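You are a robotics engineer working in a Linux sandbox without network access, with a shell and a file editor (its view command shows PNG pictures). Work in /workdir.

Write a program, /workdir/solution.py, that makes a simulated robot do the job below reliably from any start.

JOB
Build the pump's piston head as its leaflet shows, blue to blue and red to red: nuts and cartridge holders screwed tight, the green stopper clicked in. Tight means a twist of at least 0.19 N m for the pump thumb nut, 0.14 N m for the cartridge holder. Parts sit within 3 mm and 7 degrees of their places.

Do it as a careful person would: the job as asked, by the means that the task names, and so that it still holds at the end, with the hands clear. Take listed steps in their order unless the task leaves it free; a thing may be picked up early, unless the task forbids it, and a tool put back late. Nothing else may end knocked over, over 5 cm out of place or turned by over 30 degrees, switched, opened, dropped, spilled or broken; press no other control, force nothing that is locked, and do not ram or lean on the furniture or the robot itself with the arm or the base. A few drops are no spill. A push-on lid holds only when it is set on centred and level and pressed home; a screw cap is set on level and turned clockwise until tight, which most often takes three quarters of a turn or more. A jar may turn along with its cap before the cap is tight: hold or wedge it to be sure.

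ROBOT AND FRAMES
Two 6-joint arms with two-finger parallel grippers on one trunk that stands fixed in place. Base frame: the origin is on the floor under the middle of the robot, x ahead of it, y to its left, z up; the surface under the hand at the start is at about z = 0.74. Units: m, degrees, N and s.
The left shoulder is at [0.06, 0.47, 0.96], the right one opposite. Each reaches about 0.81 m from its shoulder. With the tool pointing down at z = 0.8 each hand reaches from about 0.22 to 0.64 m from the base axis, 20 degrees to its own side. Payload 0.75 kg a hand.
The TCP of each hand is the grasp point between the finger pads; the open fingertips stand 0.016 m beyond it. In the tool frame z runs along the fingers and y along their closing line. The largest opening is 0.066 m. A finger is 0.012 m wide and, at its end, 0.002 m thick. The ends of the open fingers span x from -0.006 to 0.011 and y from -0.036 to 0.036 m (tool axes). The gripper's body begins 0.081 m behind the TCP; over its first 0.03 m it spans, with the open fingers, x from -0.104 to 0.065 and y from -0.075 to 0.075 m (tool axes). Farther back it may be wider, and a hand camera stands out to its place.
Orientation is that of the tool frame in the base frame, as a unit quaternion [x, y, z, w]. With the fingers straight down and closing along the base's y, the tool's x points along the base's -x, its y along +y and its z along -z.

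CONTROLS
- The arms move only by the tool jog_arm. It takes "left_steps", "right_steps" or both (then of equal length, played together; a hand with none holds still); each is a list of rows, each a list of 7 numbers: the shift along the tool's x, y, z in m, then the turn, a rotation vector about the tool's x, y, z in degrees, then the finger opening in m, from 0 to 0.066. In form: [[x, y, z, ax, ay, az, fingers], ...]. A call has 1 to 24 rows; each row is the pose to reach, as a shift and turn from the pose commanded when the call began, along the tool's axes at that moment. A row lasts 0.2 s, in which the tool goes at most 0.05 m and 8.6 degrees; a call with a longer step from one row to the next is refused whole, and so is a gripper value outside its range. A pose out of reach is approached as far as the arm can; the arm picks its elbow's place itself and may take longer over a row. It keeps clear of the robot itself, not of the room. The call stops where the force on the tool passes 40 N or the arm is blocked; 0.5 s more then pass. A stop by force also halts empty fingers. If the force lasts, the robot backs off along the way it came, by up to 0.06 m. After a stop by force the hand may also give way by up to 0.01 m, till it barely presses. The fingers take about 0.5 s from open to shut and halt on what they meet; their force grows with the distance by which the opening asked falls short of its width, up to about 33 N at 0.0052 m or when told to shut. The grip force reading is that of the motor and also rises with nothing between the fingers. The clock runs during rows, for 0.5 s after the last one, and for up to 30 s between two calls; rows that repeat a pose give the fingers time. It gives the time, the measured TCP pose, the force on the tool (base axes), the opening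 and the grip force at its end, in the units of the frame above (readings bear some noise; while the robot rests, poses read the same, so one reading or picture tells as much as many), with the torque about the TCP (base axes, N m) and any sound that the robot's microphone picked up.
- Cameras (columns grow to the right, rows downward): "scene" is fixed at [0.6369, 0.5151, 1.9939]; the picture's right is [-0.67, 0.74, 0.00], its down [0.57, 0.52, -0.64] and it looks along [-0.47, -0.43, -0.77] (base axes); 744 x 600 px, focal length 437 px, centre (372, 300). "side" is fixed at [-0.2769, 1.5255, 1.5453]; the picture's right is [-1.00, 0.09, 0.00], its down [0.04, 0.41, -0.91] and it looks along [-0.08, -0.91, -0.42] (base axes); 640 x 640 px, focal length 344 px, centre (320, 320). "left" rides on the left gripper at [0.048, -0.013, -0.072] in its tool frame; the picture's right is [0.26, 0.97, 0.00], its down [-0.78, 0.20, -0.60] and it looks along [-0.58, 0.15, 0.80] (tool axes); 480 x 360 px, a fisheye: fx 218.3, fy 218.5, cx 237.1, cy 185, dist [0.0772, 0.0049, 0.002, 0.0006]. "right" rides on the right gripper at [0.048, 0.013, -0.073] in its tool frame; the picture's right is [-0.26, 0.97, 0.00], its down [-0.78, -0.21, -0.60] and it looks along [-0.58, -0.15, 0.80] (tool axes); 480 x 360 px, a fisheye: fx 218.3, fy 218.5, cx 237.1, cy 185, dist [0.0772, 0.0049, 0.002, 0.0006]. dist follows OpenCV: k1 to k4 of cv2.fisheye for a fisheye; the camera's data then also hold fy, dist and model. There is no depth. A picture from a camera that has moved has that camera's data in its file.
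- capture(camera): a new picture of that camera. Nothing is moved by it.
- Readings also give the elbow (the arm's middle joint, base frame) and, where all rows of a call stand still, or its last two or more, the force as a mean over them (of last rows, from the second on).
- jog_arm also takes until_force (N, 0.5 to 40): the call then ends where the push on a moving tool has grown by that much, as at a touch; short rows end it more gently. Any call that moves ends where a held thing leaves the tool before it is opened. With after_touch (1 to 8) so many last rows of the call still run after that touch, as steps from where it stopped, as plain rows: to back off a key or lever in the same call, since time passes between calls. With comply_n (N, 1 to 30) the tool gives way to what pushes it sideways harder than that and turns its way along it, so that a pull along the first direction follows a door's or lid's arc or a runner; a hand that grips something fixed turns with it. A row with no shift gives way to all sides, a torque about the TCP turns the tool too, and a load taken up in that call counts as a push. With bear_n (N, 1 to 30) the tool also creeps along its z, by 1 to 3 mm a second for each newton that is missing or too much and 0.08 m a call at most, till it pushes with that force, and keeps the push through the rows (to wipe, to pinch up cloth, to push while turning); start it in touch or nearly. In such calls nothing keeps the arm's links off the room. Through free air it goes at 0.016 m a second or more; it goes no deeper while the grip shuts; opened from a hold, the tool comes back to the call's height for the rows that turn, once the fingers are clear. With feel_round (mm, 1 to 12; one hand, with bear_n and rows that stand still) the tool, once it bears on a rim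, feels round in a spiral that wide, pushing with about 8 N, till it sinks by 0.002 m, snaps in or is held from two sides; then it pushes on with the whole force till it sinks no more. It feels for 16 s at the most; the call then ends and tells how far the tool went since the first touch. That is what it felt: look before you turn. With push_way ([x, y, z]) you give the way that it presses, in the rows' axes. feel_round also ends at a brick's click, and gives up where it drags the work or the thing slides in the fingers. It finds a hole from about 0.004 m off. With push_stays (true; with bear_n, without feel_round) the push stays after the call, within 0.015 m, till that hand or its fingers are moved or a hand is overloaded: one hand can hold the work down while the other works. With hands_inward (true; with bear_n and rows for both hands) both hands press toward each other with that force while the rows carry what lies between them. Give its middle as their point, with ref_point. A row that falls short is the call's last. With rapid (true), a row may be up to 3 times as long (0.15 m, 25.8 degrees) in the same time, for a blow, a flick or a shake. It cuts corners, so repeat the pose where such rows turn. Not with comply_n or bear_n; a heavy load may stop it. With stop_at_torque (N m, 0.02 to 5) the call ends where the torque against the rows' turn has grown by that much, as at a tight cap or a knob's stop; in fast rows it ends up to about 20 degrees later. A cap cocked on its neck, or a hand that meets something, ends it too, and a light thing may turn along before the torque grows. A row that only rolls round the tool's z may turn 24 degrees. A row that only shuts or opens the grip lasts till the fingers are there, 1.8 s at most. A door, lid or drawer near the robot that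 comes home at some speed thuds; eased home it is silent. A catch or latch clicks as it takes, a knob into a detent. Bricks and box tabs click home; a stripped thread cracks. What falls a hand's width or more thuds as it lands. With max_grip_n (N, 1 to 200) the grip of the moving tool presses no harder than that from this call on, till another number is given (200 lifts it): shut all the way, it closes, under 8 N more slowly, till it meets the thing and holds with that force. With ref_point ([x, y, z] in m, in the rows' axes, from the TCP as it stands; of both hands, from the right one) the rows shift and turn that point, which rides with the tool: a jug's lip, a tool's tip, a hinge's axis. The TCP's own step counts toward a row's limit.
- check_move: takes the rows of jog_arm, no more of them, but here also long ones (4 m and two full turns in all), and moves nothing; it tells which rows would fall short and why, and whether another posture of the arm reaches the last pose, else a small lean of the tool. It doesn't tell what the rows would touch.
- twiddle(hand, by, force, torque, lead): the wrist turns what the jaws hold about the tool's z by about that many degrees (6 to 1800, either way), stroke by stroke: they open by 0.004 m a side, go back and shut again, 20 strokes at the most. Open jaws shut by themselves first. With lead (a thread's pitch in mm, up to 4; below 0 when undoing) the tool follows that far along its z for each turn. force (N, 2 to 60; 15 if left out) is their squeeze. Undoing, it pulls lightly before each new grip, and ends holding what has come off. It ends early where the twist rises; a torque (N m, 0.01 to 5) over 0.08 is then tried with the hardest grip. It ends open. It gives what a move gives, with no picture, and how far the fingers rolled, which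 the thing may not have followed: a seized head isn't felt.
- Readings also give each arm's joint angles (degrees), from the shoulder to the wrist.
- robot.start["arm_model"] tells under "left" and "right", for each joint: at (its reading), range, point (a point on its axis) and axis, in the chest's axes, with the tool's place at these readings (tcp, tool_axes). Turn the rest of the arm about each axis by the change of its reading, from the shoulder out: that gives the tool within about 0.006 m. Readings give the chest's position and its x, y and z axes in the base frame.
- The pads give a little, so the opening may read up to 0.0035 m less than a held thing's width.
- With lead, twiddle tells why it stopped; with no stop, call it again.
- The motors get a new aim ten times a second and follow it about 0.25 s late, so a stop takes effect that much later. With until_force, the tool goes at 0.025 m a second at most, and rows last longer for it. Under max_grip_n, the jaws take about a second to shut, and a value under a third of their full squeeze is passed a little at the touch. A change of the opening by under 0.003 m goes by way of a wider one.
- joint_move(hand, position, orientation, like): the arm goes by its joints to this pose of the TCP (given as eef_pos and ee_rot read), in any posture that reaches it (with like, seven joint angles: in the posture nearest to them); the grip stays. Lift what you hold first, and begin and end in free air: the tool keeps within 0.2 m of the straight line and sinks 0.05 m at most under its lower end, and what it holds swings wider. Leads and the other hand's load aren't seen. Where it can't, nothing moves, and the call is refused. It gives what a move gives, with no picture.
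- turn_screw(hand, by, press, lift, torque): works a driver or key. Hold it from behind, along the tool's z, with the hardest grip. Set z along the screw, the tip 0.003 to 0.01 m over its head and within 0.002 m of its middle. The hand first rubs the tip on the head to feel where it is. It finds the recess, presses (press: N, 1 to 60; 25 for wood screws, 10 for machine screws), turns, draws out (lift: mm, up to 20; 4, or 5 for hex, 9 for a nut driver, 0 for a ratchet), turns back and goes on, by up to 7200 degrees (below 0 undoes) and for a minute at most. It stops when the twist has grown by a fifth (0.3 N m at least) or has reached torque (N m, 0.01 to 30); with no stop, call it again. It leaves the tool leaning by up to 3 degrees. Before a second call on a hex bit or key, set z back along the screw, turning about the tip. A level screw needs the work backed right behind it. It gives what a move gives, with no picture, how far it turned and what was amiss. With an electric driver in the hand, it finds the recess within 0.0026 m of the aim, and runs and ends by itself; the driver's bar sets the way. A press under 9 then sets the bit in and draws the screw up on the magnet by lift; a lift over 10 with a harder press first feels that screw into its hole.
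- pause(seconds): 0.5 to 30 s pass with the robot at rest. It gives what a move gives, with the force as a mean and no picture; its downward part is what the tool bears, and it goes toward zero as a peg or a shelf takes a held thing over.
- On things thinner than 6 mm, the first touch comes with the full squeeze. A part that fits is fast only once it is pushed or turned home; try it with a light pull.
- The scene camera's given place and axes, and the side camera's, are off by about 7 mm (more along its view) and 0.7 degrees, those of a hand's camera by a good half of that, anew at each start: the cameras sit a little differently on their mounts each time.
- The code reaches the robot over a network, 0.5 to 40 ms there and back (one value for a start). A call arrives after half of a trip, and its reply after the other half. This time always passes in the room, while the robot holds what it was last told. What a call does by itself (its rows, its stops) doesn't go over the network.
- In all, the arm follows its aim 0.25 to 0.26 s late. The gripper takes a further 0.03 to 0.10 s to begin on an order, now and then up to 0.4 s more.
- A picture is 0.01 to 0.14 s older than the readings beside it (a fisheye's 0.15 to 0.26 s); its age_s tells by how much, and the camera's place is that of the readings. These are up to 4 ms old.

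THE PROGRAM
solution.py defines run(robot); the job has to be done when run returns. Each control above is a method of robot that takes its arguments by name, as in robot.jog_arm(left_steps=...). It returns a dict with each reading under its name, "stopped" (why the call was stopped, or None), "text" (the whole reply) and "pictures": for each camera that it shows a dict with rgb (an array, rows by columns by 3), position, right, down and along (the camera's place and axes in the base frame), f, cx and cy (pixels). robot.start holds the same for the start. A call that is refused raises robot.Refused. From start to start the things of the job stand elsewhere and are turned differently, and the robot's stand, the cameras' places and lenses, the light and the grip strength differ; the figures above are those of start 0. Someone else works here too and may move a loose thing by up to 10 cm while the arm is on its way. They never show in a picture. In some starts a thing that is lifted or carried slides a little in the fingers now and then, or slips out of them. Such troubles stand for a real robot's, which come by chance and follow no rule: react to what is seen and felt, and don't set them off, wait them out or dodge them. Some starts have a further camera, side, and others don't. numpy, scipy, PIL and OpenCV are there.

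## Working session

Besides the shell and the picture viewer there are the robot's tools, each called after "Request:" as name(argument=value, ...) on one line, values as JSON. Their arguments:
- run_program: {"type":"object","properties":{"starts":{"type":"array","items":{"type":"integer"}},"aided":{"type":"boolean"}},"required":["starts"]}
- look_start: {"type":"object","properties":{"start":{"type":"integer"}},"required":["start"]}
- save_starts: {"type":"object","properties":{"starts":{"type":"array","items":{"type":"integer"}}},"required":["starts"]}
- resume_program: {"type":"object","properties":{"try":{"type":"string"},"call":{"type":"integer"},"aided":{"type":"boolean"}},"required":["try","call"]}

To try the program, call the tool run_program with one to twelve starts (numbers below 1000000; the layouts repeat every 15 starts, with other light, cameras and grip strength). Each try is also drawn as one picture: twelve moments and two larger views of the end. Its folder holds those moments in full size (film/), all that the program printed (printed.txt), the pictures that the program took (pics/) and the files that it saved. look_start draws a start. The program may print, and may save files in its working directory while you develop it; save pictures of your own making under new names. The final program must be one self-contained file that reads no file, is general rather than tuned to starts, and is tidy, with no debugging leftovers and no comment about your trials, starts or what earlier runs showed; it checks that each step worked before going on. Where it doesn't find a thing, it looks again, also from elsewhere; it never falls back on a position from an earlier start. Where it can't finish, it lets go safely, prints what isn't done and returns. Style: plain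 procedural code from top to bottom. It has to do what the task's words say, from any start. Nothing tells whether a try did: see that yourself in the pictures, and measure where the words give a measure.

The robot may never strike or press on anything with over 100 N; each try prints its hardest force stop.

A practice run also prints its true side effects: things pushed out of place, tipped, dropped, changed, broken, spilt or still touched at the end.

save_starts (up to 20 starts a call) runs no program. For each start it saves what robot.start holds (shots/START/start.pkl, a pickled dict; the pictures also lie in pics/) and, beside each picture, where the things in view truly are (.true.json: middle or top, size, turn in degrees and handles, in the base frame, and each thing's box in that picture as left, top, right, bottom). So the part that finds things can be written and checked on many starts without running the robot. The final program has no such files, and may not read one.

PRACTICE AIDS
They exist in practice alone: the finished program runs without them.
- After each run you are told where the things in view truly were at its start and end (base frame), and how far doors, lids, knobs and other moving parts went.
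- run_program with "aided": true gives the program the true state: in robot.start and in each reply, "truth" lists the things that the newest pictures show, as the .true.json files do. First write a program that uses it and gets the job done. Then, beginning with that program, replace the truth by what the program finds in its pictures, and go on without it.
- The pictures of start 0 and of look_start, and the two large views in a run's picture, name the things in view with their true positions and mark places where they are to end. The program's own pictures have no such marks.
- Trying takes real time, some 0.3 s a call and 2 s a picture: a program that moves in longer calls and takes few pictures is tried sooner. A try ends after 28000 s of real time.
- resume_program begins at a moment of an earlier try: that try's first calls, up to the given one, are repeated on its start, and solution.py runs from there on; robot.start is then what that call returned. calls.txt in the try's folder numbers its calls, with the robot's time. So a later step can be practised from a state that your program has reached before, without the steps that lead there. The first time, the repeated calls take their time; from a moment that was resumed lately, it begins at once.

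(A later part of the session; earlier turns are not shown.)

View /workdir/v/a.png

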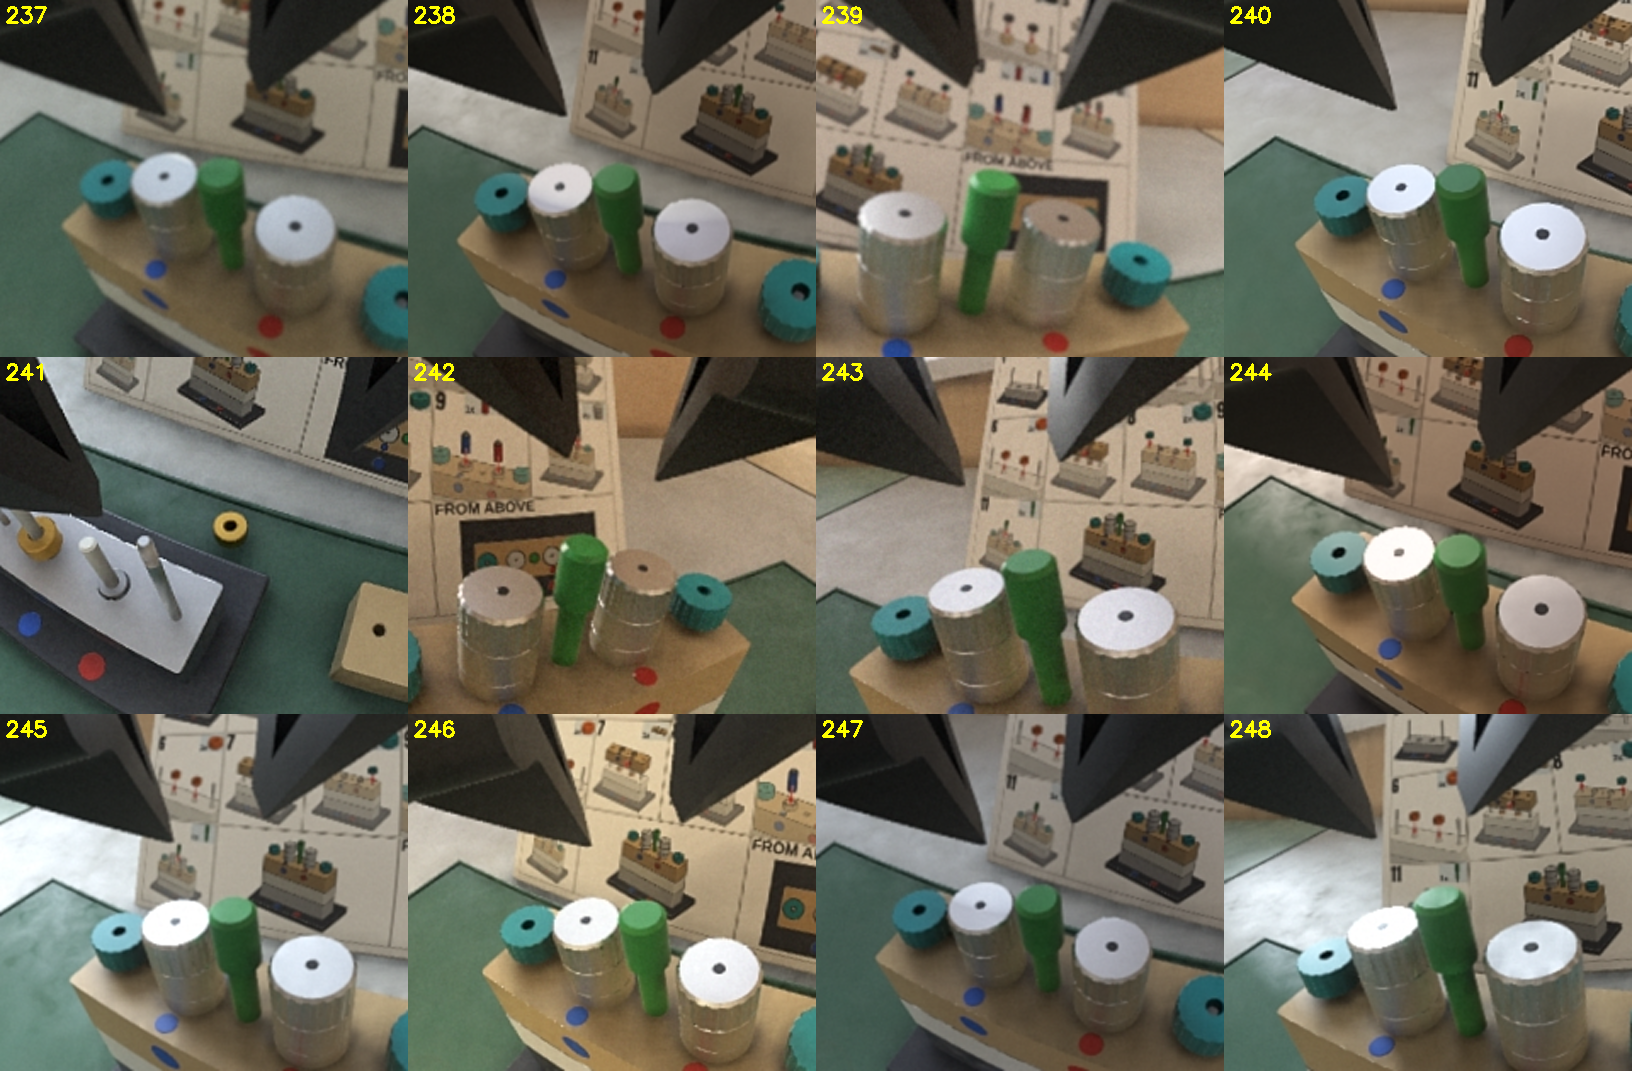

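```bash
cd /workdir && ls runs | grep ^045; ls runs/045_*238* ; grep -n -i -E "start ?[0-9]|trial|earlier run|debug|TODO|open\(|imwrite|pickle|truth" solution.py | head -20
```

```text
045_start237
045_start238
045_start239
045_start240
045_start241
045_start242
045_start243
045_start244
045_start245
045_start246
045_start247
045_start248
calls.txt
film
film.png
pics
printed.txt
solution.py
```

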